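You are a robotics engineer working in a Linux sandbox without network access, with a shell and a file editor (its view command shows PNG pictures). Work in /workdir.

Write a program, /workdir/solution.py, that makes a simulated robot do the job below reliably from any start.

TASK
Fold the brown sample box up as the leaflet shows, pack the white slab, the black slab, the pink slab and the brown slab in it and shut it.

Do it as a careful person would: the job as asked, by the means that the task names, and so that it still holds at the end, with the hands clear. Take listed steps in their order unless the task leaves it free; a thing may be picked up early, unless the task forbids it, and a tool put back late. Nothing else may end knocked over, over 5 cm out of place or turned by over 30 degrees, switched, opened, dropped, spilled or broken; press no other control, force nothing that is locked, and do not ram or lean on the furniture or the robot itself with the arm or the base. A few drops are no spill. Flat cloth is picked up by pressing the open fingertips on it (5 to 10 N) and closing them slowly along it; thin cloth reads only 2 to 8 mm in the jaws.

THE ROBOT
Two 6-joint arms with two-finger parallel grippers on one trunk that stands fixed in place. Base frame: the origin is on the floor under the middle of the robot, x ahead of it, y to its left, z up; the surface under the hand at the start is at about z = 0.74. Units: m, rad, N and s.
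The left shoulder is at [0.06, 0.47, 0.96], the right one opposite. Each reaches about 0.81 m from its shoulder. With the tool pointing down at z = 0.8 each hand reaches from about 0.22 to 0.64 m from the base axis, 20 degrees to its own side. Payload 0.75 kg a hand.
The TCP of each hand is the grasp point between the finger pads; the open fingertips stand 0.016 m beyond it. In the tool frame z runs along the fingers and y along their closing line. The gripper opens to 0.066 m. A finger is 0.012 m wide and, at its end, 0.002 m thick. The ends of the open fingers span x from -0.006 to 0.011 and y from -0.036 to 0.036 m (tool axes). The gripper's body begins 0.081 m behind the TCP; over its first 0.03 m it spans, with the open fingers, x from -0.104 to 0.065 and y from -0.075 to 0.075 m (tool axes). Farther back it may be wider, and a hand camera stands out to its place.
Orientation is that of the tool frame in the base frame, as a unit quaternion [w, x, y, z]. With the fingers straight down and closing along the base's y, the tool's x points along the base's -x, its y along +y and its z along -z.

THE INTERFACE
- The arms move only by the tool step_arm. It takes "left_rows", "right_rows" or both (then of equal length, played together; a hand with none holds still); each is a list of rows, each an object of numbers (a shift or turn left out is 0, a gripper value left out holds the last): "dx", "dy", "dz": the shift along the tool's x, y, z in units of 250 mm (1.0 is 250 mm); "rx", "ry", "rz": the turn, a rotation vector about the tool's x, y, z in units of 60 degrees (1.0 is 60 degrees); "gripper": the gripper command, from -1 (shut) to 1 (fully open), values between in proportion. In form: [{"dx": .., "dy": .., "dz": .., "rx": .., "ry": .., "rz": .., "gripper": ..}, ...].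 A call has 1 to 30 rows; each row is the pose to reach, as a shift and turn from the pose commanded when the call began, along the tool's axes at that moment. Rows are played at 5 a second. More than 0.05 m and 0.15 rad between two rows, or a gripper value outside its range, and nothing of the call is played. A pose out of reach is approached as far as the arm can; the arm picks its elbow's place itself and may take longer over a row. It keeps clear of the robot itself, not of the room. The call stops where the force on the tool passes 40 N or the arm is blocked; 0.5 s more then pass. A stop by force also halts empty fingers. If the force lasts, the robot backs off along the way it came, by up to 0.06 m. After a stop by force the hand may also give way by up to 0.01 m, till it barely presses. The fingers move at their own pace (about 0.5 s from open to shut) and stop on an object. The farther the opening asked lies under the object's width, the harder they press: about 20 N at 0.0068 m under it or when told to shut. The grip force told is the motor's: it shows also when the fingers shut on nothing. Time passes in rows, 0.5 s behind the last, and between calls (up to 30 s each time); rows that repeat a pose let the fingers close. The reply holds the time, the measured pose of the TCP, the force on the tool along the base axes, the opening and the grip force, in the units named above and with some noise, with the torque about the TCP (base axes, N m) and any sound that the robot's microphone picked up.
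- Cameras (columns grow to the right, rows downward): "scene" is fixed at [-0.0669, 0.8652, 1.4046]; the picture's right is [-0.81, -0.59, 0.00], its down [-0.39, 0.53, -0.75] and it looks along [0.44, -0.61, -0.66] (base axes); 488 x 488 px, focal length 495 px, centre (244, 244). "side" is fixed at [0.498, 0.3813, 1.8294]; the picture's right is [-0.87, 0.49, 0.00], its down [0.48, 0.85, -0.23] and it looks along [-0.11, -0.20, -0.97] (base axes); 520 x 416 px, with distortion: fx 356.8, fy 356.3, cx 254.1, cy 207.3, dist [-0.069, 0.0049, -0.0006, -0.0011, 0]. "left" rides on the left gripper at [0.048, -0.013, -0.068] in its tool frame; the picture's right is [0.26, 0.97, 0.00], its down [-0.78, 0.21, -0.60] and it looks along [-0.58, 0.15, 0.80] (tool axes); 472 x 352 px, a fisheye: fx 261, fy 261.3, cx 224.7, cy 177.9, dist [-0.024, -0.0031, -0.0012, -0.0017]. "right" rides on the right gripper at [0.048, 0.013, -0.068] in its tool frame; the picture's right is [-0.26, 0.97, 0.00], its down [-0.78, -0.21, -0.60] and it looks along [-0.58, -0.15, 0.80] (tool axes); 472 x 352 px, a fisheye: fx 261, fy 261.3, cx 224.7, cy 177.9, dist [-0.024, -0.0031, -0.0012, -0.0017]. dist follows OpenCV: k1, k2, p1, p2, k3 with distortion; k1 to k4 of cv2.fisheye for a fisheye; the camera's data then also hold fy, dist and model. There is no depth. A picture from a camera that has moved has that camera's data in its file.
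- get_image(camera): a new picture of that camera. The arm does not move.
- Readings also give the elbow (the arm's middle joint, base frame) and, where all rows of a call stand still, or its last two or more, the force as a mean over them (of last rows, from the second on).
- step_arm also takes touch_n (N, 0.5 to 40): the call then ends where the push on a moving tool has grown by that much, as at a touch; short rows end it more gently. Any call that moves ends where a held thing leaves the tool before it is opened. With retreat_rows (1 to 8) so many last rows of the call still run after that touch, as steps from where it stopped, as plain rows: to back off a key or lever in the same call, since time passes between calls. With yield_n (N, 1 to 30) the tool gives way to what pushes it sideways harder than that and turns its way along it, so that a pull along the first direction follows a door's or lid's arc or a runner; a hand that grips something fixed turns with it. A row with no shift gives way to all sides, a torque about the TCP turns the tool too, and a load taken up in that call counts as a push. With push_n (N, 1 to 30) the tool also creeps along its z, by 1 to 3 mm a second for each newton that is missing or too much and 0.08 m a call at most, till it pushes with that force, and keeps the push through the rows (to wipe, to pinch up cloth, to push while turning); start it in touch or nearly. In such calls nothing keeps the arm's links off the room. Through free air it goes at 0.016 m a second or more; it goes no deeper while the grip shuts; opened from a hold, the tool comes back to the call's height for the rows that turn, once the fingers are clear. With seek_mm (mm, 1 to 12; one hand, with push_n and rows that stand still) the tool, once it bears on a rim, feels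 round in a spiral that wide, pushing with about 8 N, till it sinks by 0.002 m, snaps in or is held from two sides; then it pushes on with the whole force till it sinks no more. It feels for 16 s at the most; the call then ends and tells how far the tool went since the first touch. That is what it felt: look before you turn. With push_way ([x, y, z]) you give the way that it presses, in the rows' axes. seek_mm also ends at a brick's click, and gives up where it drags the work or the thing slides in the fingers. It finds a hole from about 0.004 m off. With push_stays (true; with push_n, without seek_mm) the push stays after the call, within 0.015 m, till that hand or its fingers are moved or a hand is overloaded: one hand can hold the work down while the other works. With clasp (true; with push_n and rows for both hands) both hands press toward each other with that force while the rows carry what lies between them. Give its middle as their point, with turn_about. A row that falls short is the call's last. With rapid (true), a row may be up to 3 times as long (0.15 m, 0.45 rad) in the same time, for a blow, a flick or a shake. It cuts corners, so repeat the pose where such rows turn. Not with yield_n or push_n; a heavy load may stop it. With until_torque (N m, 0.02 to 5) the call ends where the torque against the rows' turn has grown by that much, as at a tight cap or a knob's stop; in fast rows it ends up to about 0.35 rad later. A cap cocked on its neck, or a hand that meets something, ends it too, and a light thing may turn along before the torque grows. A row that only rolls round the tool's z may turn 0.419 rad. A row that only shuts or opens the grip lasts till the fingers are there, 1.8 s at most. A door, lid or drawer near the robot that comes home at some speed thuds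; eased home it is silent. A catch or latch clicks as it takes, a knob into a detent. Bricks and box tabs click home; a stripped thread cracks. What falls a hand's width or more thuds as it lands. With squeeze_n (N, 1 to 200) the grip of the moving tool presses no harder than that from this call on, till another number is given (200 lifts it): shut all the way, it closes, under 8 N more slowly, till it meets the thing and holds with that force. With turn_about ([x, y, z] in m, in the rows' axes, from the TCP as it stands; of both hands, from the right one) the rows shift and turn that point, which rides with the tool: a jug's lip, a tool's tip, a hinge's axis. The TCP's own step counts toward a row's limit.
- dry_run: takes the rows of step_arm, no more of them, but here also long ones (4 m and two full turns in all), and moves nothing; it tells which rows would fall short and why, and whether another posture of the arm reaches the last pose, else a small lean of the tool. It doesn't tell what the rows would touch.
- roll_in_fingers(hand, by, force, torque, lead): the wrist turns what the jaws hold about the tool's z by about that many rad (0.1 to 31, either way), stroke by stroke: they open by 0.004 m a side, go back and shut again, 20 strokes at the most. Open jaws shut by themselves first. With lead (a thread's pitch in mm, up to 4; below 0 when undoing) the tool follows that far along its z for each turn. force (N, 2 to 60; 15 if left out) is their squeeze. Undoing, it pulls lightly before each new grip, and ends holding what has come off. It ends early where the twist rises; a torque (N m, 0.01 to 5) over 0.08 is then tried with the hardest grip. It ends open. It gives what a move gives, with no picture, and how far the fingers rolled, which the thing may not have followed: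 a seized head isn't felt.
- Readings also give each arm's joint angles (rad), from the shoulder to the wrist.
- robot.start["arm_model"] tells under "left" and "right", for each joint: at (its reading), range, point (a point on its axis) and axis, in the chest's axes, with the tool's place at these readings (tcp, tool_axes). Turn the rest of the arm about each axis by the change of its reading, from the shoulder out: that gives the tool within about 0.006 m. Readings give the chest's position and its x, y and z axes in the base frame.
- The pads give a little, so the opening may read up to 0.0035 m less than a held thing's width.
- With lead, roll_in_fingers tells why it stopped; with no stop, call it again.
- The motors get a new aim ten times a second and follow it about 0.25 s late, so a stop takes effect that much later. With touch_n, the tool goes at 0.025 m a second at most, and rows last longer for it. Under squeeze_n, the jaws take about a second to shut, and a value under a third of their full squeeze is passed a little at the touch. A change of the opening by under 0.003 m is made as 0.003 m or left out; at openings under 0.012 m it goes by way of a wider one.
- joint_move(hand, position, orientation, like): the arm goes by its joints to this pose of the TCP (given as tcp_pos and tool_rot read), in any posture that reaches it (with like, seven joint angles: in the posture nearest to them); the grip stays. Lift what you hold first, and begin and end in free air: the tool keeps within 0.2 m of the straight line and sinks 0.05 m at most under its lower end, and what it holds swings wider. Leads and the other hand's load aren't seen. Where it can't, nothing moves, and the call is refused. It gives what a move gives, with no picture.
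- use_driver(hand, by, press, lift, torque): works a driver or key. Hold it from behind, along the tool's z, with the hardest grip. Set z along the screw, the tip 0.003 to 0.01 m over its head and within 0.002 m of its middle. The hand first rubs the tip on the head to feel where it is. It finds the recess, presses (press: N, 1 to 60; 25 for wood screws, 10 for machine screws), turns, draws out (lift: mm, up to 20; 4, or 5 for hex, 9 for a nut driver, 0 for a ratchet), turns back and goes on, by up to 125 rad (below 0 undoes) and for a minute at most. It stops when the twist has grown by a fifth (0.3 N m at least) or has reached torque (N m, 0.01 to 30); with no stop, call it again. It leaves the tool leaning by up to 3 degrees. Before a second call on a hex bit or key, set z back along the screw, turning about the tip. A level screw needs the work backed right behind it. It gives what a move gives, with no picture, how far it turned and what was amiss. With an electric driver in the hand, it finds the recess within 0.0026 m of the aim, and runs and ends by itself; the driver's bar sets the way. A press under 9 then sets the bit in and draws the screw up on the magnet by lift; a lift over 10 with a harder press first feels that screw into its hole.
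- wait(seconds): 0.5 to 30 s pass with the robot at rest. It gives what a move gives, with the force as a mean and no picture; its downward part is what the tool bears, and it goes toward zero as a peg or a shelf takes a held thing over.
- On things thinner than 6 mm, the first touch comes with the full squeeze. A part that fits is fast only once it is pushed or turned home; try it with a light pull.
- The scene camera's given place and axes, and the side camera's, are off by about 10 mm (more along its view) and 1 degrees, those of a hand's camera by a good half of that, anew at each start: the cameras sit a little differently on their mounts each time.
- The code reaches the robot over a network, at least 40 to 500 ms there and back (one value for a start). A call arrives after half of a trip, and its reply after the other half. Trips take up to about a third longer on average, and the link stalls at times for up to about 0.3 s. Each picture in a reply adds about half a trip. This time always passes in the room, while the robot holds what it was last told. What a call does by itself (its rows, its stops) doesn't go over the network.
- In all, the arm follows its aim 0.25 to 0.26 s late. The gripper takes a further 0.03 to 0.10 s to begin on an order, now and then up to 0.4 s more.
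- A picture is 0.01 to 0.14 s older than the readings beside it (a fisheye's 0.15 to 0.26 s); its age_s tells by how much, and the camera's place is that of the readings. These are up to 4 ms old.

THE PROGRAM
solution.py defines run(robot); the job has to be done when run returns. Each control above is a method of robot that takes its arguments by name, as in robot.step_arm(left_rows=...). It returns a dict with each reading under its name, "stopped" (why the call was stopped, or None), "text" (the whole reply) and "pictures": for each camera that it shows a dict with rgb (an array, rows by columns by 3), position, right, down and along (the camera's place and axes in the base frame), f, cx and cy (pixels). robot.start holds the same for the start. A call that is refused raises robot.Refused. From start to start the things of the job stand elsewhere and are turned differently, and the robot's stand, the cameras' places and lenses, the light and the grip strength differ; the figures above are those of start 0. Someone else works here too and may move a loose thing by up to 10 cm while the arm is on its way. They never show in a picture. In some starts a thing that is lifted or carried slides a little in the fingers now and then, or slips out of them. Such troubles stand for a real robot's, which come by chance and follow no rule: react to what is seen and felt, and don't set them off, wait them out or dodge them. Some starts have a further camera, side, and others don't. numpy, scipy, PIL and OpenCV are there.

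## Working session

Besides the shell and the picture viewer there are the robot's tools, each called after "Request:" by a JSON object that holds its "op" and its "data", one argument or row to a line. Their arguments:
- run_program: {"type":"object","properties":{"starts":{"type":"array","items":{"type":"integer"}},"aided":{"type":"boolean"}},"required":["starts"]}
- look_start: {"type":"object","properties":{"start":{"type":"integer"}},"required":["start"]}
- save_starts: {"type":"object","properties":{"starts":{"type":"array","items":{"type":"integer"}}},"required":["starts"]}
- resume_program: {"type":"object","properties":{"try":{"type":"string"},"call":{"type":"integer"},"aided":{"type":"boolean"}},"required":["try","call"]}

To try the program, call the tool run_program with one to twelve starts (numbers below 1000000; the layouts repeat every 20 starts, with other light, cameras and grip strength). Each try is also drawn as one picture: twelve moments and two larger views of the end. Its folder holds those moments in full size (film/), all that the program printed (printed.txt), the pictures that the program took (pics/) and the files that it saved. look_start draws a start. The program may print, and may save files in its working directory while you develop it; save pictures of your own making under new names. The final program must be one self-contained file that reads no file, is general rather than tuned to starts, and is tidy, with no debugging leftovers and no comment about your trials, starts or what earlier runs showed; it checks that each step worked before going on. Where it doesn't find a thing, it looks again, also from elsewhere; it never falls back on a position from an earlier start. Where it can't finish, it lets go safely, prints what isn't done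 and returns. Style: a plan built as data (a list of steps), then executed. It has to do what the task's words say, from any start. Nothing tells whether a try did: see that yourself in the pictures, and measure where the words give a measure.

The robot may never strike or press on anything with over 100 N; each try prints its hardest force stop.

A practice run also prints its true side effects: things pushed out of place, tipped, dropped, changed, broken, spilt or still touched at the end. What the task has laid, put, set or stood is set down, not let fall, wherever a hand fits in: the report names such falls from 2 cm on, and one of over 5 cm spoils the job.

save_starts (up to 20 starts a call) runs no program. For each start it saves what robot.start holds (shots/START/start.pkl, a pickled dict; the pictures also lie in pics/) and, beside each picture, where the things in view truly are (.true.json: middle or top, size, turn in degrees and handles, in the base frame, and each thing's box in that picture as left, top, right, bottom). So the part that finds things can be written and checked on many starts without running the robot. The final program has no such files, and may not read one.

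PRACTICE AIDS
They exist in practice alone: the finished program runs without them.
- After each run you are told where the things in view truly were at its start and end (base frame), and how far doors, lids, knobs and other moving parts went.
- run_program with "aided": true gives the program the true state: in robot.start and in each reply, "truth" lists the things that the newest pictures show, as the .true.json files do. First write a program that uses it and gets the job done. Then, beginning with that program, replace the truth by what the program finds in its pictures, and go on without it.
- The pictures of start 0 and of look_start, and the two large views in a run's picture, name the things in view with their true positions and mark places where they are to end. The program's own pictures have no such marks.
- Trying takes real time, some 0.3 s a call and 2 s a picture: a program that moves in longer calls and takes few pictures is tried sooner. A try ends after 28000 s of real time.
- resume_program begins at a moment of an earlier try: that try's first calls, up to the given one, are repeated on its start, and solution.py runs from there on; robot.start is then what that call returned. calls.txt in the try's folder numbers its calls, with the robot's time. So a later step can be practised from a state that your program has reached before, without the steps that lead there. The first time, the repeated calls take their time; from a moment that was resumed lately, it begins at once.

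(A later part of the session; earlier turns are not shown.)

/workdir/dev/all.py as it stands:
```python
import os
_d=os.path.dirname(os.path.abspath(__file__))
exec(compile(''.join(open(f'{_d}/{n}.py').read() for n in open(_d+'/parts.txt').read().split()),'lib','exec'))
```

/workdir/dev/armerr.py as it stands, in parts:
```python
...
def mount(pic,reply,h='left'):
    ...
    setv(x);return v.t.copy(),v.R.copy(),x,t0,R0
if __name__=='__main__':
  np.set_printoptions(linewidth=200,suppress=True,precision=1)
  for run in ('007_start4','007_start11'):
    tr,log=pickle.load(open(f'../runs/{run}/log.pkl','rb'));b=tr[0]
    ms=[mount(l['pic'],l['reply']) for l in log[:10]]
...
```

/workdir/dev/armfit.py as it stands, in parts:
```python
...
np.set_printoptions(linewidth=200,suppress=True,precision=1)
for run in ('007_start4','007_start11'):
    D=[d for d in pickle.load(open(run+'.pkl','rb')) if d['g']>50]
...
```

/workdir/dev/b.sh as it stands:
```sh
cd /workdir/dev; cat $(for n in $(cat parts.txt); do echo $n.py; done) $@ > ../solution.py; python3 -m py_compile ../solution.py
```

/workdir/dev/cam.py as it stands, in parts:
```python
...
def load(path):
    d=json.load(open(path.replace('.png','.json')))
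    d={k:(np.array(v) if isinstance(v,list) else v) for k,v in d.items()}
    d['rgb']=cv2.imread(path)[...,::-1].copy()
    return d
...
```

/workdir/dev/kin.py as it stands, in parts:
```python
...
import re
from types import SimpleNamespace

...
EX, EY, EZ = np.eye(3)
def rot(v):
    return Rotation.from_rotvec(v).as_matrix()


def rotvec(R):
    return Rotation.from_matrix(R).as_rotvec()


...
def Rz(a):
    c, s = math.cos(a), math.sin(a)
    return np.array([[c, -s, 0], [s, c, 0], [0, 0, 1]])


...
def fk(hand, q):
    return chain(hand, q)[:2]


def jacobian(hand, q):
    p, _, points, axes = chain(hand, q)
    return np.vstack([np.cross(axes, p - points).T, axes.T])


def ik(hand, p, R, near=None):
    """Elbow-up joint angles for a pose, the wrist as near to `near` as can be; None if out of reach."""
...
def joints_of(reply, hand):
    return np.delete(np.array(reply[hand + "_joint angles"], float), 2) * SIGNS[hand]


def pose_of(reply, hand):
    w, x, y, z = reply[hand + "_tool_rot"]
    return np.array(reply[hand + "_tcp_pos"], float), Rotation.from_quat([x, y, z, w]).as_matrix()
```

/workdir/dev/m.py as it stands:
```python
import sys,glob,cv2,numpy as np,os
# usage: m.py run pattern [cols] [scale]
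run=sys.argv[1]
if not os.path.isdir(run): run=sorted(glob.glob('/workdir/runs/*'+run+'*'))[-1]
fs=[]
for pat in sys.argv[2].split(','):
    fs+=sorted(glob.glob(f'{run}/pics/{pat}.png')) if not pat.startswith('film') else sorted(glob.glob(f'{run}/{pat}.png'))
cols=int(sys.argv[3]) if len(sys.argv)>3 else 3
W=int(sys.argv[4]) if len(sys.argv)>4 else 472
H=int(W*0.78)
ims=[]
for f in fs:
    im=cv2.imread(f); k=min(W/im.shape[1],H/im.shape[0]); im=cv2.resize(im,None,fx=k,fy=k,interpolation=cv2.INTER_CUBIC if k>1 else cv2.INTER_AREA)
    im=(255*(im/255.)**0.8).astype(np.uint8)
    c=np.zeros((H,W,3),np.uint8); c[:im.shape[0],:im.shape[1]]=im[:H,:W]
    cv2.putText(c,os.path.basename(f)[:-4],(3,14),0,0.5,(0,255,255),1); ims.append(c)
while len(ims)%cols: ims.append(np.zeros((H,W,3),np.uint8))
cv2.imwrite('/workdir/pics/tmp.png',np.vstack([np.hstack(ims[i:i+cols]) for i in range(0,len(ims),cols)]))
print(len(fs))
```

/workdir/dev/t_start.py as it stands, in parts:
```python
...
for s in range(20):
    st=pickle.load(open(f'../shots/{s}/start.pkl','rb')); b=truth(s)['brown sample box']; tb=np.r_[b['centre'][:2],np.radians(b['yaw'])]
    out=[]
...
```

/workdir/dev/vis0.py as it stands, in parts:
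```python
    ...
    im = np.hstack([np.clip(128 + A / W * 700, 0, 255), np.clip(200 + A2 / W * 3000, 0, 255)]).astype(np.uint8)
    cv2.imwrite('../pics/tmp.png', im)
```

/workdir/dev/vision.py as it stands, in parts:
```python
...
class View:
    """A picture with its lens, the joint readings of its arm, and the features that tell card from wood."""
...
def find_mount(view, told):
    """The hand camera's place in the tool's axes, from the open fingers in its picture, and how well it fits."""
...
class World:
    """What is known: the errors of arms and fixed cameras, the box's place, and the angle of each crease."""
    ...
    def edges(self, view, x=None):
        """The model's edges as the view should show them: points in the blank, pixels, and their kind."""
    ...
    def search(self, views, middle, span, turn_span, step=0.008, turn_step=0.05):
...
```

```bash
cd /workdir/dev && cat > t_cal.py <<'EOF'
from all import *
import pickle,time
np.set_printoptions(linewidth=200,suppress=True,precision=1)
def draw(w,v,k=2):
    im=cv2.resize(v.lens['rgb'],None,fx=k,fy=k,interpolation=cv2.INTER_CUBIC).copy()
    e=w.edges(v)
    for uv,u,kind in zip(e.uv,e.use,e.kind):
        if u: cv2.circle(im,(int(round((uv[0]+.5)*k-.5)),int(round((uv[1]+.5)*k-.5))),1,[(0,255,0),(0,255,255),(255,0,255)][kind],-1)
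    return im[...,::-1]
if __name__=='__main__':
  for run in ('007_start4','007_start11'):
    truth,log=pickle.load(open(f'../runs/{run}/log.pkl','rb'))
    b=[t for t in truth if t['name']=='brown sample box'][0]; tb=np.r_[b['centre'][:2],np.radians(b['yaw'])]
    views=[View('left',d['pic'],joints_of(d['reply'],'left')) for d in log]
    ms=[]
    for v,d in list(zip(views,log))[:6]:
        p,R=pose_of(d['reply'],'left'); told=(R.T@(v.told[0]-p),R.T@v.told[1])
        m,q=find_mount(v,told); ms.append(m); print(run,m*1000,q)
    for lo,n in ((0,6),(6,6),(12,6),(18,6),(0,30)):
        t=time.time()
        w=World(); w.mount['left']=(np.median(ms,0),told[1]); w.x['box']=tb+[.012,-.01,.02]
        V=views[lo:lo+n]
        for v in V: v.wobble=np.zeros(6)
        w.search(V[:3],w.x['box'],.04,.12,.005,.03)
        pri={'box':(w.x['box'].copy(),[.05,.05,.1]),'left':(0,ARM_SPREAD)}
        q=w.fit(V,pri,(24,16,12,8,5,3,2))
        print(lo,n,'q%.2f'%q,(w.x['box']-tb)*[1000,1000,57],w.x['left']*1000,'%.1fs'%(time.time()-t))
        if lo==0 and n==6: cv2.imwrite('../pics/tmp.png',np.vstack([np.hstack([draw(w,v,1) for v in V[i:i+3]]) for i in (0,3)]))
EOF
python3 t_cal.py
```

```text
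007_start4 [ 45.5 -16.3 -70.9] 1.0
007_start4 [ 45.5 -16.3 -70.8] 0.9399999976158142
007_start4 [ 45.8 -16.1 -70.7] 0.8501802086830139
007_start4 [ 45.5 -16.2 -70.9] 1.0
007_start4 [ 45.4 -16.4 -70.9] 0.9599999785423279
007_start4 [ 45.7 -16.4 -70.7] 0.9399999976158142
0 6 q0.75 [12.7  9.9  1.8] [ 11.4  -4.5   4.9  65.  -21.8  59.2   0.1  -0.5  -0.6] 0.9s
6 6 q0.79 [7.6 9.8 1.7] [  3.1 -18.6  19.8  64.6 -23.6  52.2  -0.3  -0.4  -2.2] 0.9s
12 6 q0.76 [10.8  9.7  2.2] [ 10.7   2.2   6.4  59.2 -23.7  50.7  -0.4   0.    1.4] 0.9s
18 6 q0.79 [13.4 12.1  2.8] [ 10.2  -4.3  18.3  73.7 -38.4  33.6   0.2  -0.4   2.2] 0.9s
0 30 q0.75 [11.6 10.9  2.2] [ 11.2  -8.7  13.5  65.3 -25.   49.4   0.2  -0.6  -0.2] 4.3s
007_start11 [ 41.2 -15.  -58.7] 0.800000011920929
007_start11 [ 41.2 -14.8 -58.8] 0.9800000190734863
007_start11 [ 41.4 -14.9 -58.7] 0.9800000190734863
007_start11 [ 41.2 -14.7 -58.9] 0.8999999761581421
007_start11 [ 40.9 -15.4 -58.7] 0.8399999737739563
007_start11 [ 41.2 -15.  -58.7] 0.8600000143051147
0 6 q0.77 [-1.8  6.2  1.3] [  3.   -7.5   8.4  38.7  17.5 -16.    0.3  -0.3  -1. ] 0.9s
6 6 q0.82 [-1.8  4.6  1.1] [  2.5  -2.1  -2.7  38.8  30.2 -13.8   0.2  -0.4  -1.7] 0.9s
12 6 q0.83 [-4.   3.9  1. ] [ -0.5  -3.4   0.3  31.9  30.3 -10.    0.1  -0.2  -1.8] 0.9s
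18 6 q0.86 [-2.3  4.3  0.9] [ 1.3 -2.4 -3.3 38.2 31.5 -9.5  0.2 -0.6 -2.2] 0.8s
0 30 q0.81 [-2.5  5.5  1.1] [  3.3  -5.6   1.4  36.8  28.8 -11.1   0.3  -0.3  -2.2] 4.3s
```

View /workdir/pics/tmp.png

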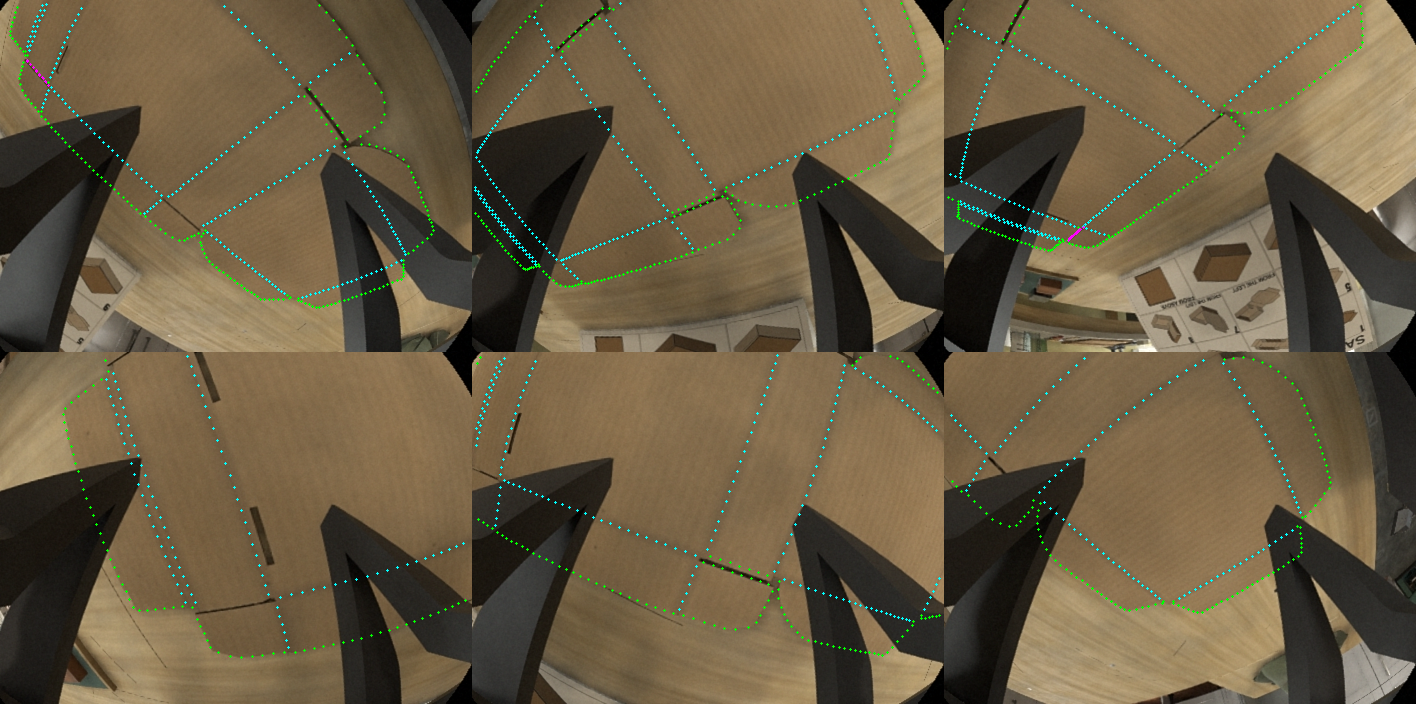

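```bash
cd /workdir/dev && cp motion.py motion_old.py && cat > motion.py <<'EOF'


# ---------------------------------------------------------------- moving

TIP, TIP_X, OPEN = 0.016, 0.0027, 0.066
HANDS = ("left", "right")
SAG = np.array([0.0005, -0.019, -0.006, 0.0, 0.0, 0.0])
FRICTION = np.array([0.003, 0.0165, 0.0085, 0.0033, 0.0045, 0.0038])
STIFFNESS = np.array([45.0, 115.0, 190.0, 10.0, 30.0, 10.0])
ROW_KEYS = ("dx", "dy", "dz", "rx", "ry", "rz")
NONE = np.zeros(3)

Pose = namedtuple("Pose", "p R gap push", defaults=(NONE,))
Row = namedtuple("Row", "pose q side command")


class Failed(Exception):
    """A step could not be done."""


def unit(v):
    return np.asarray(v, float) / np.linalg.norm(v)


def between(a, b, step, turn):
    """Poses from a to b, without a."""
    w = rotvec(b.R @ a.R.T)
    n = max(1, math.ceil(max(np.linalg.norm(b.p - a.p) / step, np.linalg.norm(w) / turn,
                             np.linalg.norm(b.push - a.push) / 5) - 1e-6))
    return [Pose(a.p + (b.p - a.p) * s, rot(w * s) @ a.R, a.gap + (b.gap - a.gap) * s, a.push + (b.push - a.push) * s)
            for s in np.arange(1, n + 1) / n]


class Arm:
    """One arm's aim, and the command that makes its soft joints come to rest on that aim."""

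    def __init__(self, hand, reply, world):
        self.hand, self.world = hand, world
        self.read(reply)
        self.side, self.bias = np.zeros(6), np.zeros(6)
        self.grip = self.gap
        self.resync()

    def read(self, reply):
        self.q = joints_of(reply, self.hand)
        self.gap = reply[self.hand + "_finger_gap"]
        self.force = np.array(reply[self.hand + "_wrist_force"])

    def resync(self):
        """In free air: takes the command to be the one that explains the readings."""
        self.aim_q, self.push, self.lost = self.q.copy(), NONE, False
        self.command = fk(self.hand, self.q + SAG + FRICTION * self.side + self.bias)

    def pose_at(self, q, gap, push=NONE):
        error = self.world.x[self.hand]
        p, R = fk(self.hand, q + error[:6])
        return Pose(p + error[6:], R, gap, push)

    @property
    def now(self):
        return self.pose_at(self.q, self.gap)

    @property
    def aim(self):
        return self.pose_at(self.aim_q, self.grip, self.push)

    def solve(self, pose, near=None):
        error = self.world.x[self.hand]
        q = ik(self.hand, pose.p - error[6:], pose.R, self.aim_q if near is None else near)
        return None if q is None else q - error[:6]

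    def plan(self, poses):
        q, side, rows = self.aim_q, self.side, []
        for pose in poses:
            new = self.solve(pose, q)
            if new is None:
                raise Failed("the %s hand cannot reach %s" % (self.hand, pose.p.round(3)))
            side, q = np.clip(side + (new - q) / 0.002, -1, 1), new
            load = jacobian(self.hand, q).T @ np.r_[pose.push, np.cross(pose.R[:, 2] * TIP, pose.push)]
            rows.append(Row(pose, q, side, fk(self.hand, q + SAG + FRICTION * side + self.bias + load / STIFFNESS)))
        return rows


class Body:
    """Moves both arms along paths of poses."""

    def __init__(self, robot, world):
        self.robot, self.reply = robot, robot.start
        self.arms = {hand: Arm(hand, robot.start, world) for hand in HANDS}

    def take(self, reply):
        self.reply = reply
        for arm in self.arms.values():
            arm.read(reply)

    def play(self, paths, step=0.025, turn=0.11, **options):
        """Follows the paths together; returns why the robot stopped, or None."""
        plans = {}
        for hand, path in paths.items():
            arm, poses = self.arms[hand], []
            for pose in path:
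                poses += between(poses[-1] if poses else arm.aim, pose, step, turn)
            plans[hand] = arm.plan(poses)
        count = max(len(plan) for plan in plans.values())
        for first in range(0, count, 30):
            rows, parts = {}, {}
            for hand, plan in plans.items():
                p0, R0 = self.arms[hand].command
                parts[hand] = [plan[min(i, len(plan) - 1)] for i in range(first, min(count, first + 30))]
                rows[hand + "_rows"] = [
                    dict(zip(ROW_KEYS, np.r_[R0.T @ (p - p0) / 0.25, rotvec(R0.T @ R) / math.radians(60)].tolist()),
                         gripper=float(np.clip(2 * pose.gap / OPEN - 1, -1, 1)))
                    for pose, _, _, (p, R) in parts[hand]]
            self.take(self.robot.step_arm(**rows, **options))
            stopped = self.reply["stopped"]
            for hand, part in parts.items():
                arm, found = self.arms[hand], re.search(r"row (\d+)", stopped or "")
                last = part[min(int(found.group(1)), len(part)) - 1 if found else -1]
                arm.aim_q, arm.side, arm.command = last.q, last.side, last.command
                arm.grip, arm.push = last.pose.gap, last.pose.push
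                if stopped:
                    arm.resync()
                    arm.lost = True
            if stopped:
                return stopped
        return None

    def trim(self, hand, gain=0.8):
        """In free air: learns what is left between aim and reading."""
        arm = self.arms[hand]
        if arm.lost:
            arm.resync()
        arm.bias = arm.bias + gain * np.clip(arm.aim_q - arm.q, -0.04, 0.04) * (np.abs(arm.side) > 0.9)
EOF
sed -i 's/^from types import SimpleNamespace/from collections import namedtuple\nfrom types import SimpleNamespace/' kin.py
cat > explib.py <<'EOF'


DOWN = np.diag([-1.0, 1.0, -1.0])
D2R = math.pi / 180
np.set_printoptions(linewidth=200, suppress=True, precision=1)
SHORT = {'left side': 'S-', 'right side': 'S+', 'left front ear': 'FE-', 'right front ear': 'FE+', 'left back ear': 'BE-', 'right back ear': 'BE+',
         'front wall': 'FW', 'wall top': 'WT', 'inner wall': 'IW', 'back wall': 'BW', 'lid': 'LID', 'lid flap': 'FLAP', 'left lid wing': 'W-', 'right lid wing': 'W+'}
TRUE = {'left side': 'side-', 'right side': 'side+', 'left front ear': 'front ear-', 'right front ear': 'front ear+', 'left back ear': 'back ear-', 'right back ear': 'back ear+',
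         'front wall': 'front', 'wall top': 'rim', 'inner wall': 'inner', 'back wall': 'back', 'lid': 'lid', 'lid flap': 'flap', 'left lid wing': 'wing-', 'right lid wing': 'wing+'}
def tstate(reply):
    T = {t['name']: t for t in reply.get('truth', [])}
    b = T.get('brown sample box')
    s = '' if b is None else 'box %d,%d,%d y%d t%d ' % (*(np.array(b['centre']) * 1000).round(), b['yaw'], b['tilt'])
    return s + ' '.join('%s=%d' % (v, T['brown sample box ' + k]['now']) for k, v in SHORT.items() if 'brown sample box ' + k in T and T['brown sample box ' + k]['now'] != 0)
def tplace(reply):
    b = [t for t in reply['truth'] if t['name'] == 'brown sample box'][0]
    return np.array([b['centre'][0], b['centre'][1], b['yaw'] * D2R])
def at(tip, R, gap, finger=0, push=NONE):
    return Pose(np.asarray(tip, float) - R @ np.array([TIP_X, finger * gap / 2, TIP]), R, gap, np.asarray(push, float))

class Lab:
    def __init__(self, robot):
        self.robot, self.w = robot, World()
        self.B = Body(robot, self.w); self.L = self.B.arms['left']; self.Rt = self.B.arms['right']
        self.truth = {}
        self.note(robot.start)
    def note(self, r):
        self.truth.update({t['name']: t for t in r.get('truth', [])})
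    def go(self, path, hand='left', tag=None, **kw):
        s = self.B.play({hand: path}, **kw); self.note(self.B.reply)
        if tag or s: self.say(tag or 'stop', hand)
        return s
    def say(self, tag, hand='left'):
        a = self.B.arms[hand]; Rb = Rz(self.w.x['box'][2])
        print('%-8s e%s r%s F%s g%.1f/%.0f | %s' % (tag, (Rb.T @ (a.now.p - a.aim.p) * 1000).round().astype(int), (Rb.T @ rotvec(a.now.R @ a.aim.R.T) / D2R).round(1), (Rb.T @ a.force).round().astype(int), a.gap * 1000,
              self.B.reply[hand + '_grasp_force'], tstate({'truth': list(self.truth.values())})), self.B.reply['stopped'][:60] if self.B.reply['stopped'] else '', re.findall(r'(?i)sound.*|heard.*|click.*', self.B.reply['text'])[:1] or '')
    def shot(self, name='left'):
        r = self.robot.get_image(camera=name); self.note(r)
        return View(name, r['pictures'][name], self.B.arms[name].q.copy() if name in HANDS else None)
    def P(self, X, Y, Z=0.0):
        b = self.w.x['box']; return np.array([b[0], b[1], TABLE]) + Rz(b[2]) @ np.array([X, Y, Z])
    def D(self, X, Y, Z=0.0):
        return Rz(self.w.x['box'][2]) @ np.array([X, Y, Z], float)
    def calibrate(self):
        w, L = self.w, self.L
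        v = View('scene', self.robot.start['pictures']['scene'])
        w.search([v], np.array([.39, .24, .1]), .2, .8, .01, .06)
        w.fit([v], {'box': (w.x['box'], [.05, .05, .1]), 'scene': (0, LENS_SPREAD)}, (6, 4, 3, 2))
        views, ms = [], []
        for X, Y, Z, yaw, lean in ((0, 0, .16, 0, (0, 0)), (0, -.08, .10, -1.2, (.35, 0)), (-.04, .08, .10, -1.9, (-.3, .2)), (0, .2, .10, -.6, (-.3, -.3)), (.02, 0, .09, .6, (0, -.4)), (-.06, -.03, .09, -.3, (.2, .3))):
            R = rot([lean[0], lean[1], 0]) @ Rz(yaw) @ DOWN
            self.go([Pose(self.P(X, Y, Z), R, OPEN)], step=0.035)
            v = self.shot(); p, R = pose_of(self.B.reply, 'left'); told = (R.T @ (v.told[0] - p), R.T @ v.told[1])
            ms.append(find_mount(v, told)[0]); views.append(v)
        w.mount['left'] = (np.median(ms, 0), told[1])
        w.search(views[:3], w.x['box'], .05, .15, .005, .03)
        q = w.fit(views, {'box': (w.x['box'].copy(), [.05, .05, .1]), 'left': (0, ARM_SPREAD)}, (24, 16, 12, 8, 5, 3, 2))
        print('calib q%.2f' % q, w.x['left'] * 1000, (w.x['box'] - tplace(self.robot.start)) * [1000, 1000, 57])
        self.views = views
        self.t0 = tplace({'truth': list(self.truth.values())}), w.x['box'].copy()
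    def relocate(self):
        """box from truth, in the left arm's gauge; creases from truth"""
        t = tplace({'truth': list(self.truth.values())}); t0, b0 = self.t0
        self.w.x['box'] = b0 + Rz(b0[2] - t0[2]) @ (t - t0)
        for k, n in TRUE.items():
            if 'brown sample box ' + k in self.truth: self.w.x[n] = np.array([self.truth['brown sample box ' + k]['now'] * D2R])
    def orient(self, p, y, z=-EZ, hand='left'):
        best = None
        for s in (1, -1):
            R = np.array([np.cross(s * y, z), s * y, z]).T
            q = ik(hand, p, R)
            if q is not None and (best is None or abs(q[5]) < best[0]): best = (abs(q[5]), s, R)
        return best[1:]
    def above(self, pose, z=0.86, hand='left'):
        a = self.B.arms[hand].aim
        up = a._replace(p=np.r_[a.p[:2], max(a.p[2], z)], push=NONE)
        self.go([up, pose._replace(p=np.r_[pose.p[:2], max(pose.p[2], z)]), pose], hand); self.B.trim(hand)
EOF
cat > exp_d.py <<'EOF'

def run(robot):
    lab = Lab(robot); L = lab.L; lab.calibrate()
    def straddle(hinge, out, width, name, press=8, sq=5, tilt0=1.7, roll=40, m=0.008):
        lab.relocate()
        out = lab.D(*out); h = lab.P(*hinge, CARD)
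        ax = np.cross(out, EZ)
        s, R0 = lab.orient(h, out)
        R = rot(-ax * tilt0 * D2R) @ R0
        inner = h - out * m
        lab.above(at(inner + [0, 0, 0.02], R, OPEN, -s))
        lab.go([at(inner + [0, 0, 0.006], R, OPEN, -s)], tag=name, step=0.007); lab.B.trim('left')
        F = -EZ * press
        lab.go([at(inner, R, OPEN, -s), at(inner, R, OPEN, -s, F)], step=0.003, tag='press')
        lab.shot()
        g = width + m
        lab.go([at(inner, R, g, -s, F)._replace(gap=0.0)] * 5, squeeze_n=sq, tag='close')
        lab.shot()
        for a in (5, 10, 20, 30, roll):
            Ra = rot(ax * a * D2R) @ R
            lab.go([at(inner, Ra, L.gap, -s, F)._replace(gap=0.0)], turn=0.04, tag='roll%d' % a)
        lab.shot()
        lab.go([at(inner, Ra, OPEN, -s, F)] * 3, tag='open')
        lab.go([at(inner + [0, 0, 0.03], Ra, OPEN, -s)], tag='off')
    straddle((0.0915, 0), (1, 0), 0.0503, 'S+')
    straddle((-0.0915, 0), (-1, 0), 0.0503, 'S-', sq=8, press=12)
    lab.above(at(lab.P(0, 0, .15), DOWN, OPEN)); lab.shot(); lab.say('end')
EOF
sh b.sh exp_d.py
```

```text
(no output)
```

Request:
{"op": "run_program", "data": {
  "starts": [11],
  "aided": true
}}

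```text
start 11: the program ran to its end; ended at 80 s after 42 calls; force stops 0; side effects: none; picture: runs/008_start11/film.png
truly, at the start (base frame, m): brown sample box middle [0.375, 0.269, 0.741], turned 1.0 degrees; white slab middle [0.456, -0.212, 0.759], turned 10.0 degrees; brown sample box inside top [0.375, 0.271, 0.743], turned 1.0 degrees; black slab middle [0.545, -0.199, 0.759], turned 5.0 degrees; pink slab middle [0.441, -0.108, 0.759], turned 7.0 degrees; brown slab middle [0.53, -0.095, 0.759], turned 12.0 degrees; sample job board middle [0.493, -0.154, 0.744], turned 8.0 degrees; brown sample box inner wall middle [0.379, 0.09, 0.741], turned to 0.0 degrees (shut 90.0, open 0.0); brown sample box front wall middle [0.378, 0.147, 0.741], turned to -0.0 degrees (shut 90.0, open 0.0); brown sample box left side middle [0.257, 0.266, 0.741], turned to 0.0 degrees (shut 90.0, open 0.0); brown sample box wall top middle [0.378, 0.118, 0.741], turned to -0.0 degrees (shut 90.0, open 0.0); brown sample box left front ear middle [0.261, 0.144, 0.741], turned to -0.0 degrees (shut 90.0, open 0.0); brown sample box right side middle [0.492, 0.272, 0.741], turned to 0.0 degrees (shut 90.0, open 0.0); brown sample box right front ear middle [0.495, 0.15, 0.741], turned to -0.0 degrees (shut 90.0, open 0.0); brown sample box back wall middle [0.371, 0.391, 0.741], turned to -0.0 degrees (shut 90.0, open 0.0); brown sample box left back ear middle [0.255, 0.388, 0.741], turned to 0.0 degrees (shut 90.0, open 0.0)
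truly, at the end (base frame, m): brown sample box middle [0.374, 0.264, 0.742], turned 1.0 degrees; white slab middle [0.456, -0.212, 0.759], turned 10.0 degrees; brown sample box inside top [0.374, 0.266, 0.743], turned 1.0 degrees; black slab middle [0.545, -0.199, 0.759], turned 5.0 degrees; pink slab middle [0.441, -0.108, 0.759], turned 7.0 degrees; brown slab middle [0.53, -0.095, 0.759], turned 12.0 degrees; brown sample box right side middle [0.491, 0.266, 0.742], turned to 0.2 degrees (shut 90.0, open 0.0); brown sample box front wall middle [0.376, 0.142, 0.742], turned to 0.2 degrees (shut 90.0, open 0.0); brown sample box left side middle [0.257, 0.262, 0.742], turned to 0.1 degrees (shut 90.0, open 0.0); brown sample box back wall middle [0.371, 0.386, 0.741], turned to -0.0 degrees (shut 90.0, open 0.0); brown sample box wall top middle [0.377, 0.113, 0.742], turned to 0.0 degrees (shut 90.0, open 0.0); brown sample box right front ear middle [0.493, 0.144, 0.742], turned to 0.1 degrees (shut 90.0, open 0.0); brown sample box left front ear middle [0.259, 0.139, 0.742], turned to 0.1 degrees (shut 90.0, open 0.0); brown sample box right back ear middle [0.488, 0.388, 0.742], turned to 0.1 degrees (shut 90.0, open 0.0); brown sample box inner wall middle [0.377, 0.084, 0.742], turned to -0.0 degrees (shut 90.0, open 0.0); brown sample box left back ear middle [0.254, 0.383, 0.742], turned to 0.1 degrees (shut 90.0, open 0.0)
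truly, parts that move: brown sample box inner wall turns from 90 (shut) to 0 (open) degrees: 0 at the start, 0 to 0 on the way, -0 at the end; brown sample box front wall turns from 90 (shut) to 0 (open) degrees: -0 at the start, -0 to 0.2 on the way, 0.2 at the end; brown sample box left side turns from 90 (shut) to 0 (open) degrees: 0 at the start, 0 to 0.1 on the way, 0.1 at the end; brown sample box wall top turns from 90 (shut) to 0 (open) degrees: -0 at the start, -0 to -0 on the way, 0 at the end; brown sample box left front ear turns from 90 (shut) to 0 (open) degrees: -0 at the start, -0 to 0.1 on the way, 0.1 at the end; brown sample box right side turns from 90 (shut) to 0 (open) degrees: 0 at the start, 0 to 5.5 on the way, 0.2 at the end; brown sample box right front ear turns from 90 (shut) to 0 (open) degrees: -0 at the start, -0 to 0.1 on the way, 0.1 at the end; brown sample box back wall turns from 90 (shut) to 0 (open) degrees: -0 at the start, -0 to -0 on the way, -0 at the end
calib q0.83 [ -0.1  -6.3  -2.4  34.9  34.4 -10.3   0.1  -0.5  -4. ] [-2.9  3.3  0.7]
S+       e[-1  2 -3] r[0.3 0.4 0.3] F[-2  1  5] g66.0/0 | box 375,269,741 y1 t0   
press    e[1 1 0] r[-0.1 -0.1  0.1] F[-1  0 23] g66.0/0 | box 375,269,741 y1 t0   
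close    e[0 0 0] r[ 0.1 -0.3 -0.1] F[10 -3 12] g58.4/12 | box 375,269,741 y1 t0   
roll5    e[ 0  1 -1] r[0.2 0.1 0.1] F[14 -5 11] g58.4/6 | box 375,269,741 y1 t0 S+=5  
roll10   e[-3  0 -1] r[0.3 0.6 0.2] F[ 8 -4 13] g44.8/1 | box 376,269,741 y2 t0   
roll20   e[-5 -1 -5] r[0.5 1.  1. ] F[ 8 -5  5] g12.6/0 | box 382,268,741 y2 t0   
roll30   e[ 2  1 -2] r[-0.5  0.3  1.1] F[11 -4  2] g0.0/26 | box 377,268,741 y2 t0   
roll40   e[3 0 1] r[-0.8  0.4  1. ] F[ 9  1 15] g0.0/26 | box 374,268,741 y1 t0   
open     e[-2 -2  1] r[-1.2  0.4  0.8] F[-12   7  12] g65.6/0 | box 369,265,741 y1 t0 S+=0 FE+=0 BE+=0 FW=0  
off      e[ 1  0 -2] r[-0.2  0.   0.2] F[ 6 -5 -9] g66.0/0 | box 368,265,742 y1 t0 S+=0 FE+=0 BE+=0 FW=0  
S-       e[0 1 1] r[ 0.3 -0.2  0.2] F[0 0 6] g66.0/0 | box 368,265,742 y1 t0 S+=0 FE+=0 BE+=0 FW=0  
press    e[0 1 7] r[ 0.2 -0.2  0.1] F[ 1 -2  7] g66.0/0 | box 368,265,742 y1 t0 S+=0 FE+=0 BE+=0 FW=0  
close    e[ 2 -1  7] r[0.1 0.  0.2] F[-5  6  3] g45.2/0 | box 368,265,742 y1 t0 S+=0 FE+=0 BE+=0 FW=0  
roll5    e[ 3 -2  8] r[-0.5 -0.3  0.1] F[-9  6  4] g1.0/0 | box 368,265,742 y1 t0 S+=0 FE+=0 BE+=0 FW=0  
roll10   e[ 3 -1  7] r[-0.4 -0.7 -0.6] F[-9  7  4] g1.0/0 | box 368,265,742 y1 t0 S+=0 FE+=0 BE+=0 FW=0  
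roll20   e[ 7 -1  6] r[-0.5 -1.9 -1. ] F[-10   5   3] g1.0/0 | box 368,265,742 y1 t0 S+=0 FE+=0 BE+=0 FW=0  
roll30   e[10 -1  3] r[-0.2 -2.8 -1.4] F[-10   5   5] g1.0/0 | box 368,265,742 y1 t0 S+=0 FE+=0 BE+=0 FW=0  
roll40   e[11  0  1] r[-0.1 -3.9 -1.7] F[-11   5   7] g0.8/0 | box 368,265,741 y1 t0 S+=0 FE+=0 BE+=0 FW=0  
open     e[12  2 -1] r[-0.1 -3.7 -1.4] F[12 -6 -7] g65.6/0 | box 374,264,741 y1 t0 S-=0 S+=0 FE-=0 FE+=0 BE-=0 BE+=0 FW=0  
off      e[ 6 -5 14] r[-1.1 -1.8  0.3] F[ 6 -4 -8] g65.6/0 | box 374,264,742 y1 t0 S-=0 S+=0 FE-=0 FE+=0 BE-=0 BE+=0 FW=0  
end      e[ 5 -4 20] r[-1.6 -1.6  0.2] F[-9  7 -1] g65.6/0 | box 374,264,742 y1 t0 S-=0 S+=0 FE-=0 FE+=0 BE-=0 BE+=0 FW=0
```

```bash
cd /workdir && cut -c1-260 runs/008_start11/calls.txt | tail -30; python3 dev/m.py 008 '*' 4 400
```

```text
13 28.9 s step_arm
14 30.3 s step_arm
15 32.1 s step_arm
16 32.6 s get_image
17 34.9 s step_arm
18 35.4 s get_image
19 37.4 s step_arm
20 39.6 s step_arm
21 41.7 s step_arm
22 43.6 s step_arm
23 45.6 s step_arm
24 46.1 s get_image
25 48.2 s step_arm
26 49.8 s step_arm
27 54.1 s step_arm
28 55.5 s step_arm
29 56.8 s step_arm
30 57.2 s get_image
31 59.5 s step_arm
32 60.0 s get_image
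33 62.1 s step_arm
34 63.7 s step_arm
35 65.8 s step_arm
36 67.8 s step_arm
37 69.8 s step_arm
38 70.3 s get_image
39 72.3 s step_arm
40 73.9 s step_arm
41 79.0 s step_arm
42 79.5 s get_image
17
```

View /workdir/pics/tmp.png

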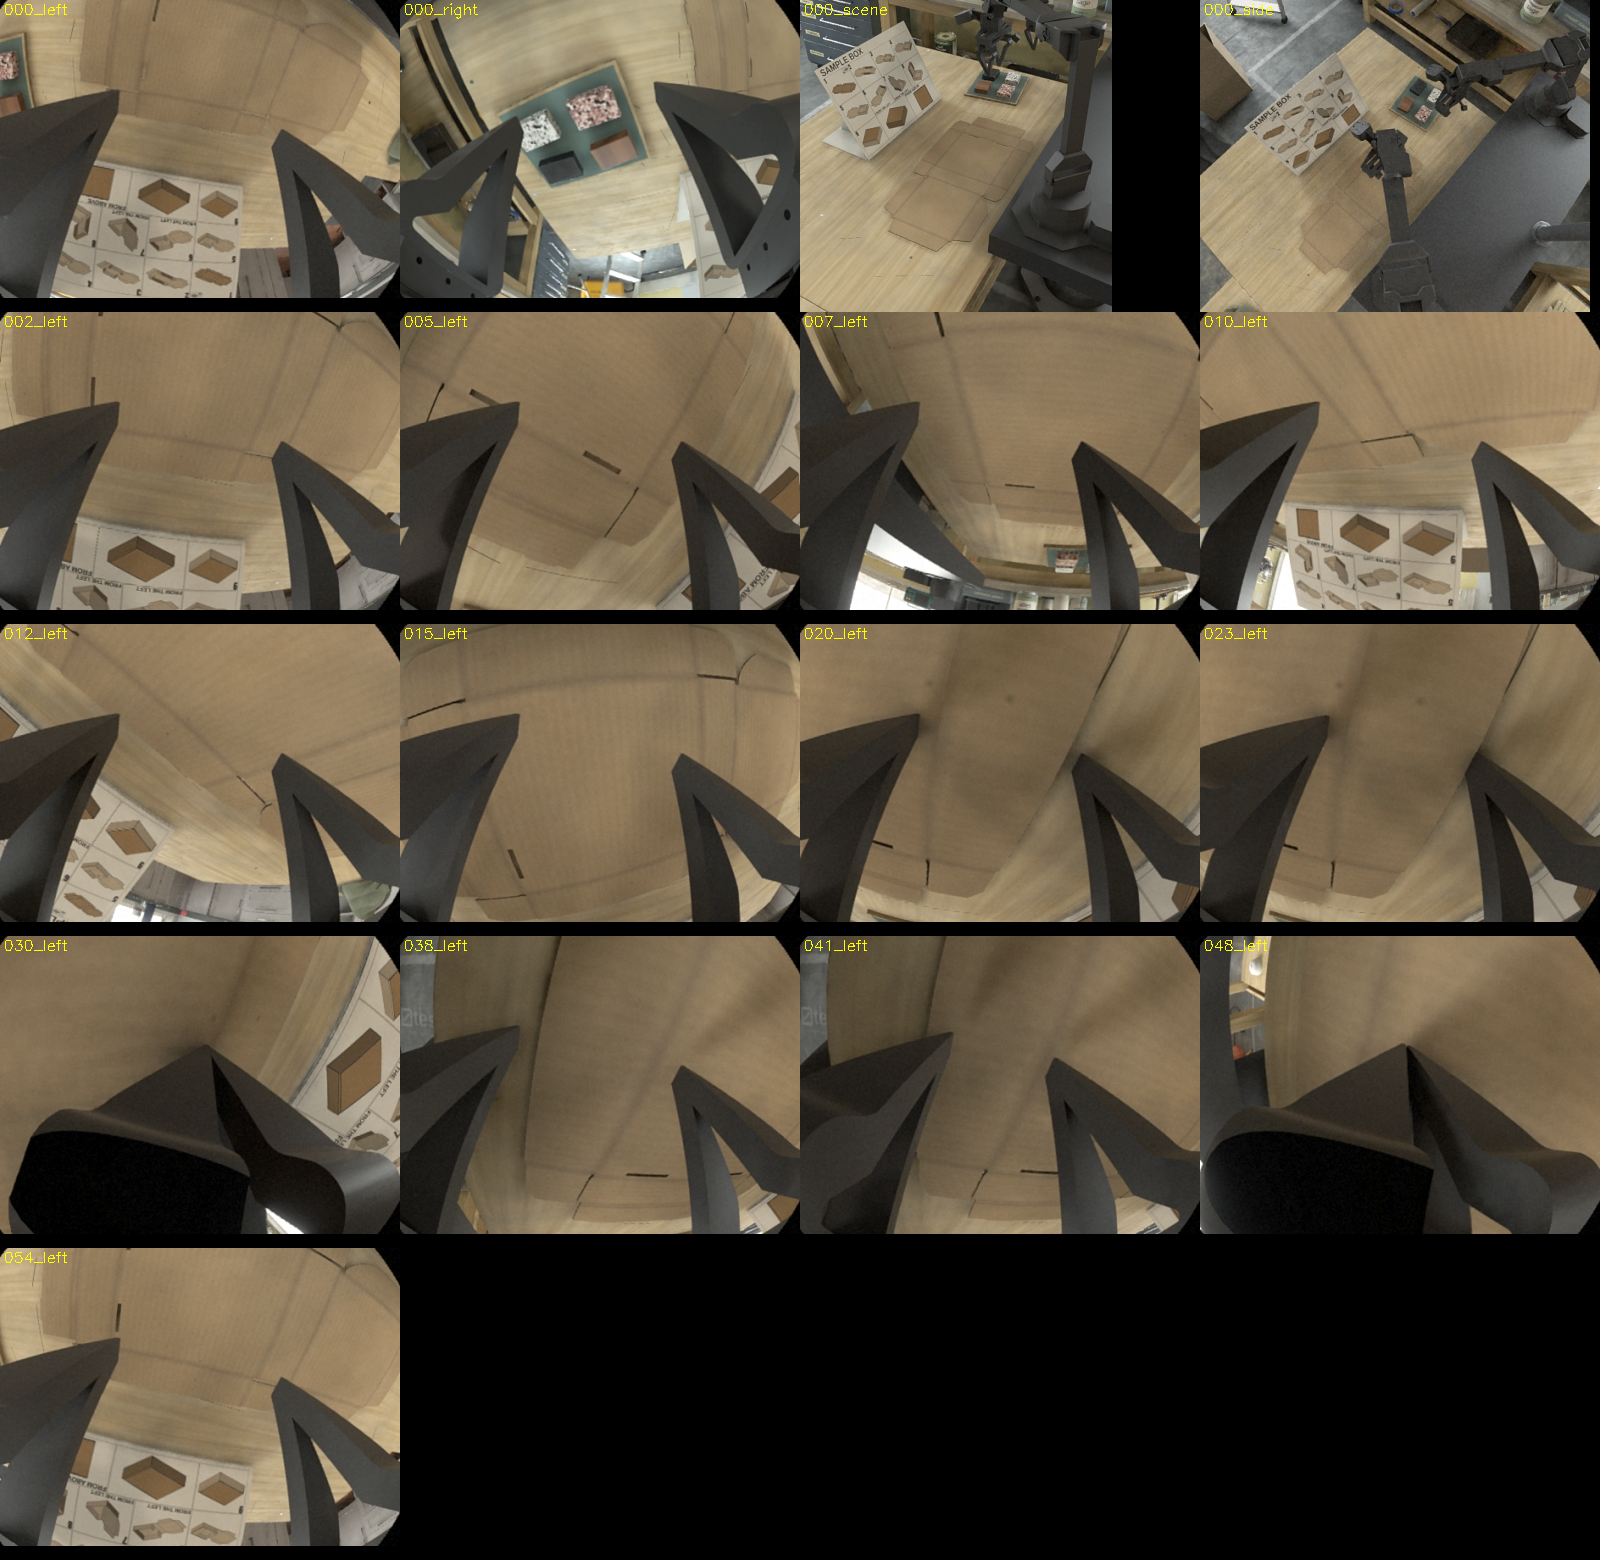

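```bash
cd /workdir/dev && cat > exp_d.py <<'EOF'

def run(robot):
    lab = Lab(robot); L = lab.L; lab.calibrate()
    def straddle(hinge, out, width, name, press=8, sq=5, tilt0=1.7, roll=30, m=0.008, turn=0.08):
        lab.relocate()
        out = lab.D(*out); h = lab.P(*hinge, CARD)
        ax = np.cross(out, EZ)
        s, R0 = lab.orient(h, out)
        R = rot(-ax * tilt0 * D2R) @ R0
        inner = h - out * m
        lab.above(at(inner + [0, 0, 0.02], R, OPEN, -s))
        lab.go([at(inner + [0, 0, 0.006], R, OPEN, -s)], tag=name, step=0.007); lab.B.trim('left')
        F = -EZ * press
        lab.go([at(inner, R, OPEN, -s), at(inner, R, OPEN, -s, F)], step=0.003, tag='press')
        if name == 'S-': print(lab.B.reply['text']); return
        g = width + m
        lab.go([at(inner, R, g, -s, F)._replace(gap=0.0)] * 3, squeeze_n=sq, tag='close')
        Ra = rot(ax * roll * D2R) @ R
        lab.go([at(inner, rot(ax * a * D2R) @ R, L.gap, -s, F)._replace(gap=0.0) for a in np.linspace(0, roll, 4)[1:]], turn=turn, tag='roll')
        lab.go([at(inner, Ra, OPEN, -s, F)] * 3, tag='open', squeeze_n=200)
        lab.go([at(inner + [0, 0, 0.03], Ra, OPEN, -s)], tag='off')
        return lab.truth['brown sample box right side']['now']
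    for kw in (dict(press=10, sq=8, tilt0=2.6, roll=15), dict(press=14, sq=12, tilt0=3, roll=20), dict(press=14, sq=16, tilt0=3, roll=30), dict(press=14, sq=12, tilt0=3, roll=45)):
        if straddle((0.0915, 0), (1, 0), 0.0503, 'S+', **kw) > 3: break
    straddle((-0.0915, 0), (-1, 0), 0.0503, 'S-', sq=8, press=12)
EOF
sh b.sh exp_d.py
```

```text
(no output)
```

Request:
{"op": "run_program", "data": {
  "starts": [11],
  "aided": true
}}

```text
start 11: the program ran to its end; ended at 90 s after 43 calls; force stops 0; side effects: none; picture: runs/009_start11/film.png
truly, at the start (base frame, m): brown sample box middle [0.375, 0.269, 0.741], turned 1.0 degrees; white slab middle [0.456, -0.212, 0.759], turned 10.0 degrees; brown sample box inside top [0.375, 0.271, 0.743], turned 1.0 degrees; black slab middle [0.545, -0.199, 0.759], turned 5.0 degrees; pink slab middle [0.441, -0.108, 0.759], turned 7.0 degrees; brown slab middle [0.53, -0.095, 0.759], turned 12.0 degrees; sample job board middle [0.493, -0.154, 0.744], turned 8.0 degrees; brown sample box inner wall middle [0.379, 0.09, 0.741], turned to 0.0 degrees (shut 90.0, open 0.0); brown sample box front wall middle [0.378, 0.147, 0.741], turned to -0.0 degrees (shut 90.0, open 0.0); brown sample box left side middle [0.257, 0.266, 0.741], turned to 0.0 degrees (shut 90.0, open 0.0); brown sample box wall top middle [0.378, 0.118, 0.741], turned to -0.0 degrees (shut 90.0, open 0.0); brown sample box left front ear middle [0.261, 0.144, 0.741], turned to -0.0 degrees (shut 90.0, open 0.0); brown sample box right side middle [0.492, 0.272, 0.741], turned to 0.0 degrees (shut 90.0, open 0.0); brown sample box right front ear middle [0.495, 0.15, 0.741], turned to -0.0 degrees (shut 90.0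, open 0.0); brown sample box back wall middle [0.371, 0.391, 0.741], turned to -0.0 degrees (shut 90.0, open 0.0); brown sample box left back ear middle [0.255, 0.388, 0.741], turned to 0.0 degrees (shut 90.0, open 0.0)
truly, at the end (base frame, m): brown sample box middle [0.331, 0.269, 0.742], turned 3.0 degrees; white slab middle [0.456, -0.212, 0.759], turned 10.0 degrees; brown sample box inside top [0.331, 0.271, 0.743], turned 3.0 degrees; black slab middle [0.545, -0.199, 0.759], turned 5.0 degrees; pink slab middle [0.441, -0.108, 0.759], turned 7.0 degrees; brown slab middle [0.53, -0.095, 0.759], turned 12.0 degrees; brown sample box left side middle [0.214, 0.263, 0.742], turned to 0.0 degrees (shut 90.0, open 0.0); brown sample box left front ear middle [0.22, 0.141, 0.742], turned to 0.0 degrees (shut 90.0, open 0.0); brown sample box left back ear middle [0.207, 0.384, 0.742], turned to 0.0 degrees (shut 90.0, open 0.0); brown sample box front wall middle [0.337, 0.147, 0.742], turned to 0.2 degrees (shut 90.0, open 0.0); brown sample box back wall middle [0.324, 0.391, 0.741], turned to -0.0 degrees (shut 90.0, open 0.0); brown sample box wall top middle [0.339, 0.118, 0.742], turned to 0.0 degrees (shut 90.0, open 0.0); brown sample box inner wall middle [0.34, 0.09, 0.742], turned to -0.0 degrees (shut 90.0, open 0.0); brown sample box right side middle [0.448, 0.275, 0.742], turned to 0.6 degrees (shut 90.0, open 0.0); brown sample box left lid wing middle [0.211, 0.506, 0.742], turned to 0.0 degrees (shut 90.0, open 0.0); brown sample box right front ear middle [0.454, 0.153, 0.742], turned to 0.0 degrees (shut 90.0, open 0.0)
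truly, parts that move: brown sample box inner wall turns from 90 (shut) to 0 (open) degrees: 0 at the start, 0 to 0 on the way, -0 at the end; brown sample box front wall turns from 90 (shut) to 0 (open) degrees: -0 at the start, -0 to 0.2 on the way, 0.2 at the end; brown sample box left side turns from 90 (shut) to 0 (open) degrees: 0 at the start, 0 to 0 on the way, 0 at the end; brown sample box wall top turns from 90 (shut) to 0 (open) degrees: -0 at the start, -0 to -0 on the way, 0 at the end; brown sample box left front ear turns from 90 (shut) to 0 (open) degrees: -0 at the start, -0 to -0 on the way, 0 at the end; brown sample box right side turns from 90 (shut) to 0 (open) degrees: 0 at the start, 0 to 15.8 on the way, 0.6 at the end; brown sample box right front ear turns from 90 (shut) to 0 (open) degrees: -0 at the start, -0 to -0 on the way, 0 at the end; brown sample box back wall turns from 90 (shut) to 0 (open) degrees: -0 at the start, -0 to 0.1 on the way, -0 at the end
pen     e[-5  2 -1] r[0.6 1.3 1.1] F[-12   8  34] g65.0/0 | box 360,271,741 y1 t0 S+=0 FW=0  
off      e[ 2  1 -2] r[0.4 0.  0.6] F[ 0  2 -8] g65.8/0 | box 359,271,742 y1 t0 S+=0 FW=0  
S+       e[-1  1 -1] r[ 0.1  0.1 -0. ] F[ 2 -1  5] g65.8/0 | box 359,271,742 y1 t0 S+=0 FW=0  
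press    e[0 1 0] r[ 0.5 -0.2  0. ] F[-6  3 34] g64.8/0 | box 359,271,742 y1 t0 S+=0 FW=0  
close    e[3 1 0] r[ 0.2 -0.7  0. ] F[16 -6 21] g55.6/15 | box 359,271,741 y1 t0 S+=0 FW=0  
roll     e[-12   5 -12] r[0.7 2.1 2. ] F[ 2 -2  6] g0.0/18 | box 358,271,741 y3 t0 S+=1 FW=0  
open     e[-2  5  0] r[0.1 0.5 2. ] F[-6  5 20] g64.2/0 | box 343,269,742 y2 t0 S+=0 BE+=0 FW=0  
off      e[ 1  1 -1] r[ 0.1 -0.2  0.5] F[ 0  2 -8] g65.6/0 | box 341,270,742 y2 t0 S+=0 BE+=0 FW=0  
S+       e[-1  0  2] r[-0.  -0.1  0.2] F[-1  1  6] g65.6/0 | box 341,270,742 y2 t0 S+=0 BE+=0 FW=0  
press    e[-1  0  0] r[ 0.5  0.1 -0.4] F[-13   5  31] g64.8/0 | box 341,270,742 y2 t0 S+=0 BE+=0 FW=0  
close    e[3 1 0] r[ 0.3 -0.6 -0.4] F[16 -8 17] g55.0/9 | box 341,270,741 y2 t0 S+=0 BE+=0 FW=0  
roll     e[ -9   1 -13] r[-0.9  2.7  1.7] F[ 1  1 17] g10.6/0 | box 338,269,741 y3 t0 S+=0 BE+=0 FW=0  
open     e[4 3 0] r[-1.   0.9  1.9] F[ 0  7 17] g63.0/0 | box 335,269,741 y4 t0 S+=0 BE+=0 FW=0 BW=0  
off      e[3 0 2] r[-0.  -0.   0.3] F[ 5 -3 -8] g65.6/0 | box 331,269,742 y3 t0 S+=0 BE+=0 FW=0  
S-       e[ 1 -2 90] r[-0.9 -0.5  0.1] F[ 2 -1  7] g65.6/0 | box 331,269,742 y3 t0 S+=0 BE+=0 FW=0  
press    e[ 1 -2 96] r[-0.8 -0.5  0.1] F[ 1 -1  6] g65.6/0 | box 331,269,742 y3 t0 S+=0 BE+=0 FW=0  
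clock: 89.8
left_tcp_pos: [0.2115, 0.2534, 0.8555]
left_tool_rot: [0.028, 0.676, 0.736, -0.006]
left_wrist_force: [0.6, -0.5, 6.2]
left_torque: [0.27, 0.11, -0.02]
left_finger_gap: 0.0656
left_grasp_force: 0.2
left_joint angles: [0.962, -0.073, 0.0, 2.414, -0.003, 0.745, -0.524]
left_elbow: [0.081, 0.4389, 1.264]
left hand out of reach, approached as far as the arm can: row 1 (row 1: the arm would meet the robot's body; short by 0.022 m and 0.035 rad)
right_tcp_pos: [0.3423, -0.088, 0.9888]
right_tool_rot: [-0.006, 0.0, 1.0, -0.007]
right_wrist_force: [-1.2, 0.6, 0.1]
right_torque: [-0.02, 0.02, -0.02]
right_finger_gap: 0.066
right_grasp_force: 0.0
right_joint angles: [0.934, 0.431, 0.0, 1.204, 0.002, 1.525, 0.932]
right_elbow: [0.1669, -0.3259, 1.2082]
left joints allow a turn about the tool's z of: [2.443, -3.491]
chest position: [0.0003, 0.0, 0.9599]
chest axes: [[1.0, 0.0, 0.0], [0.0, 1.0, 0.0], [0.0, 0.0, 1.0]]
```

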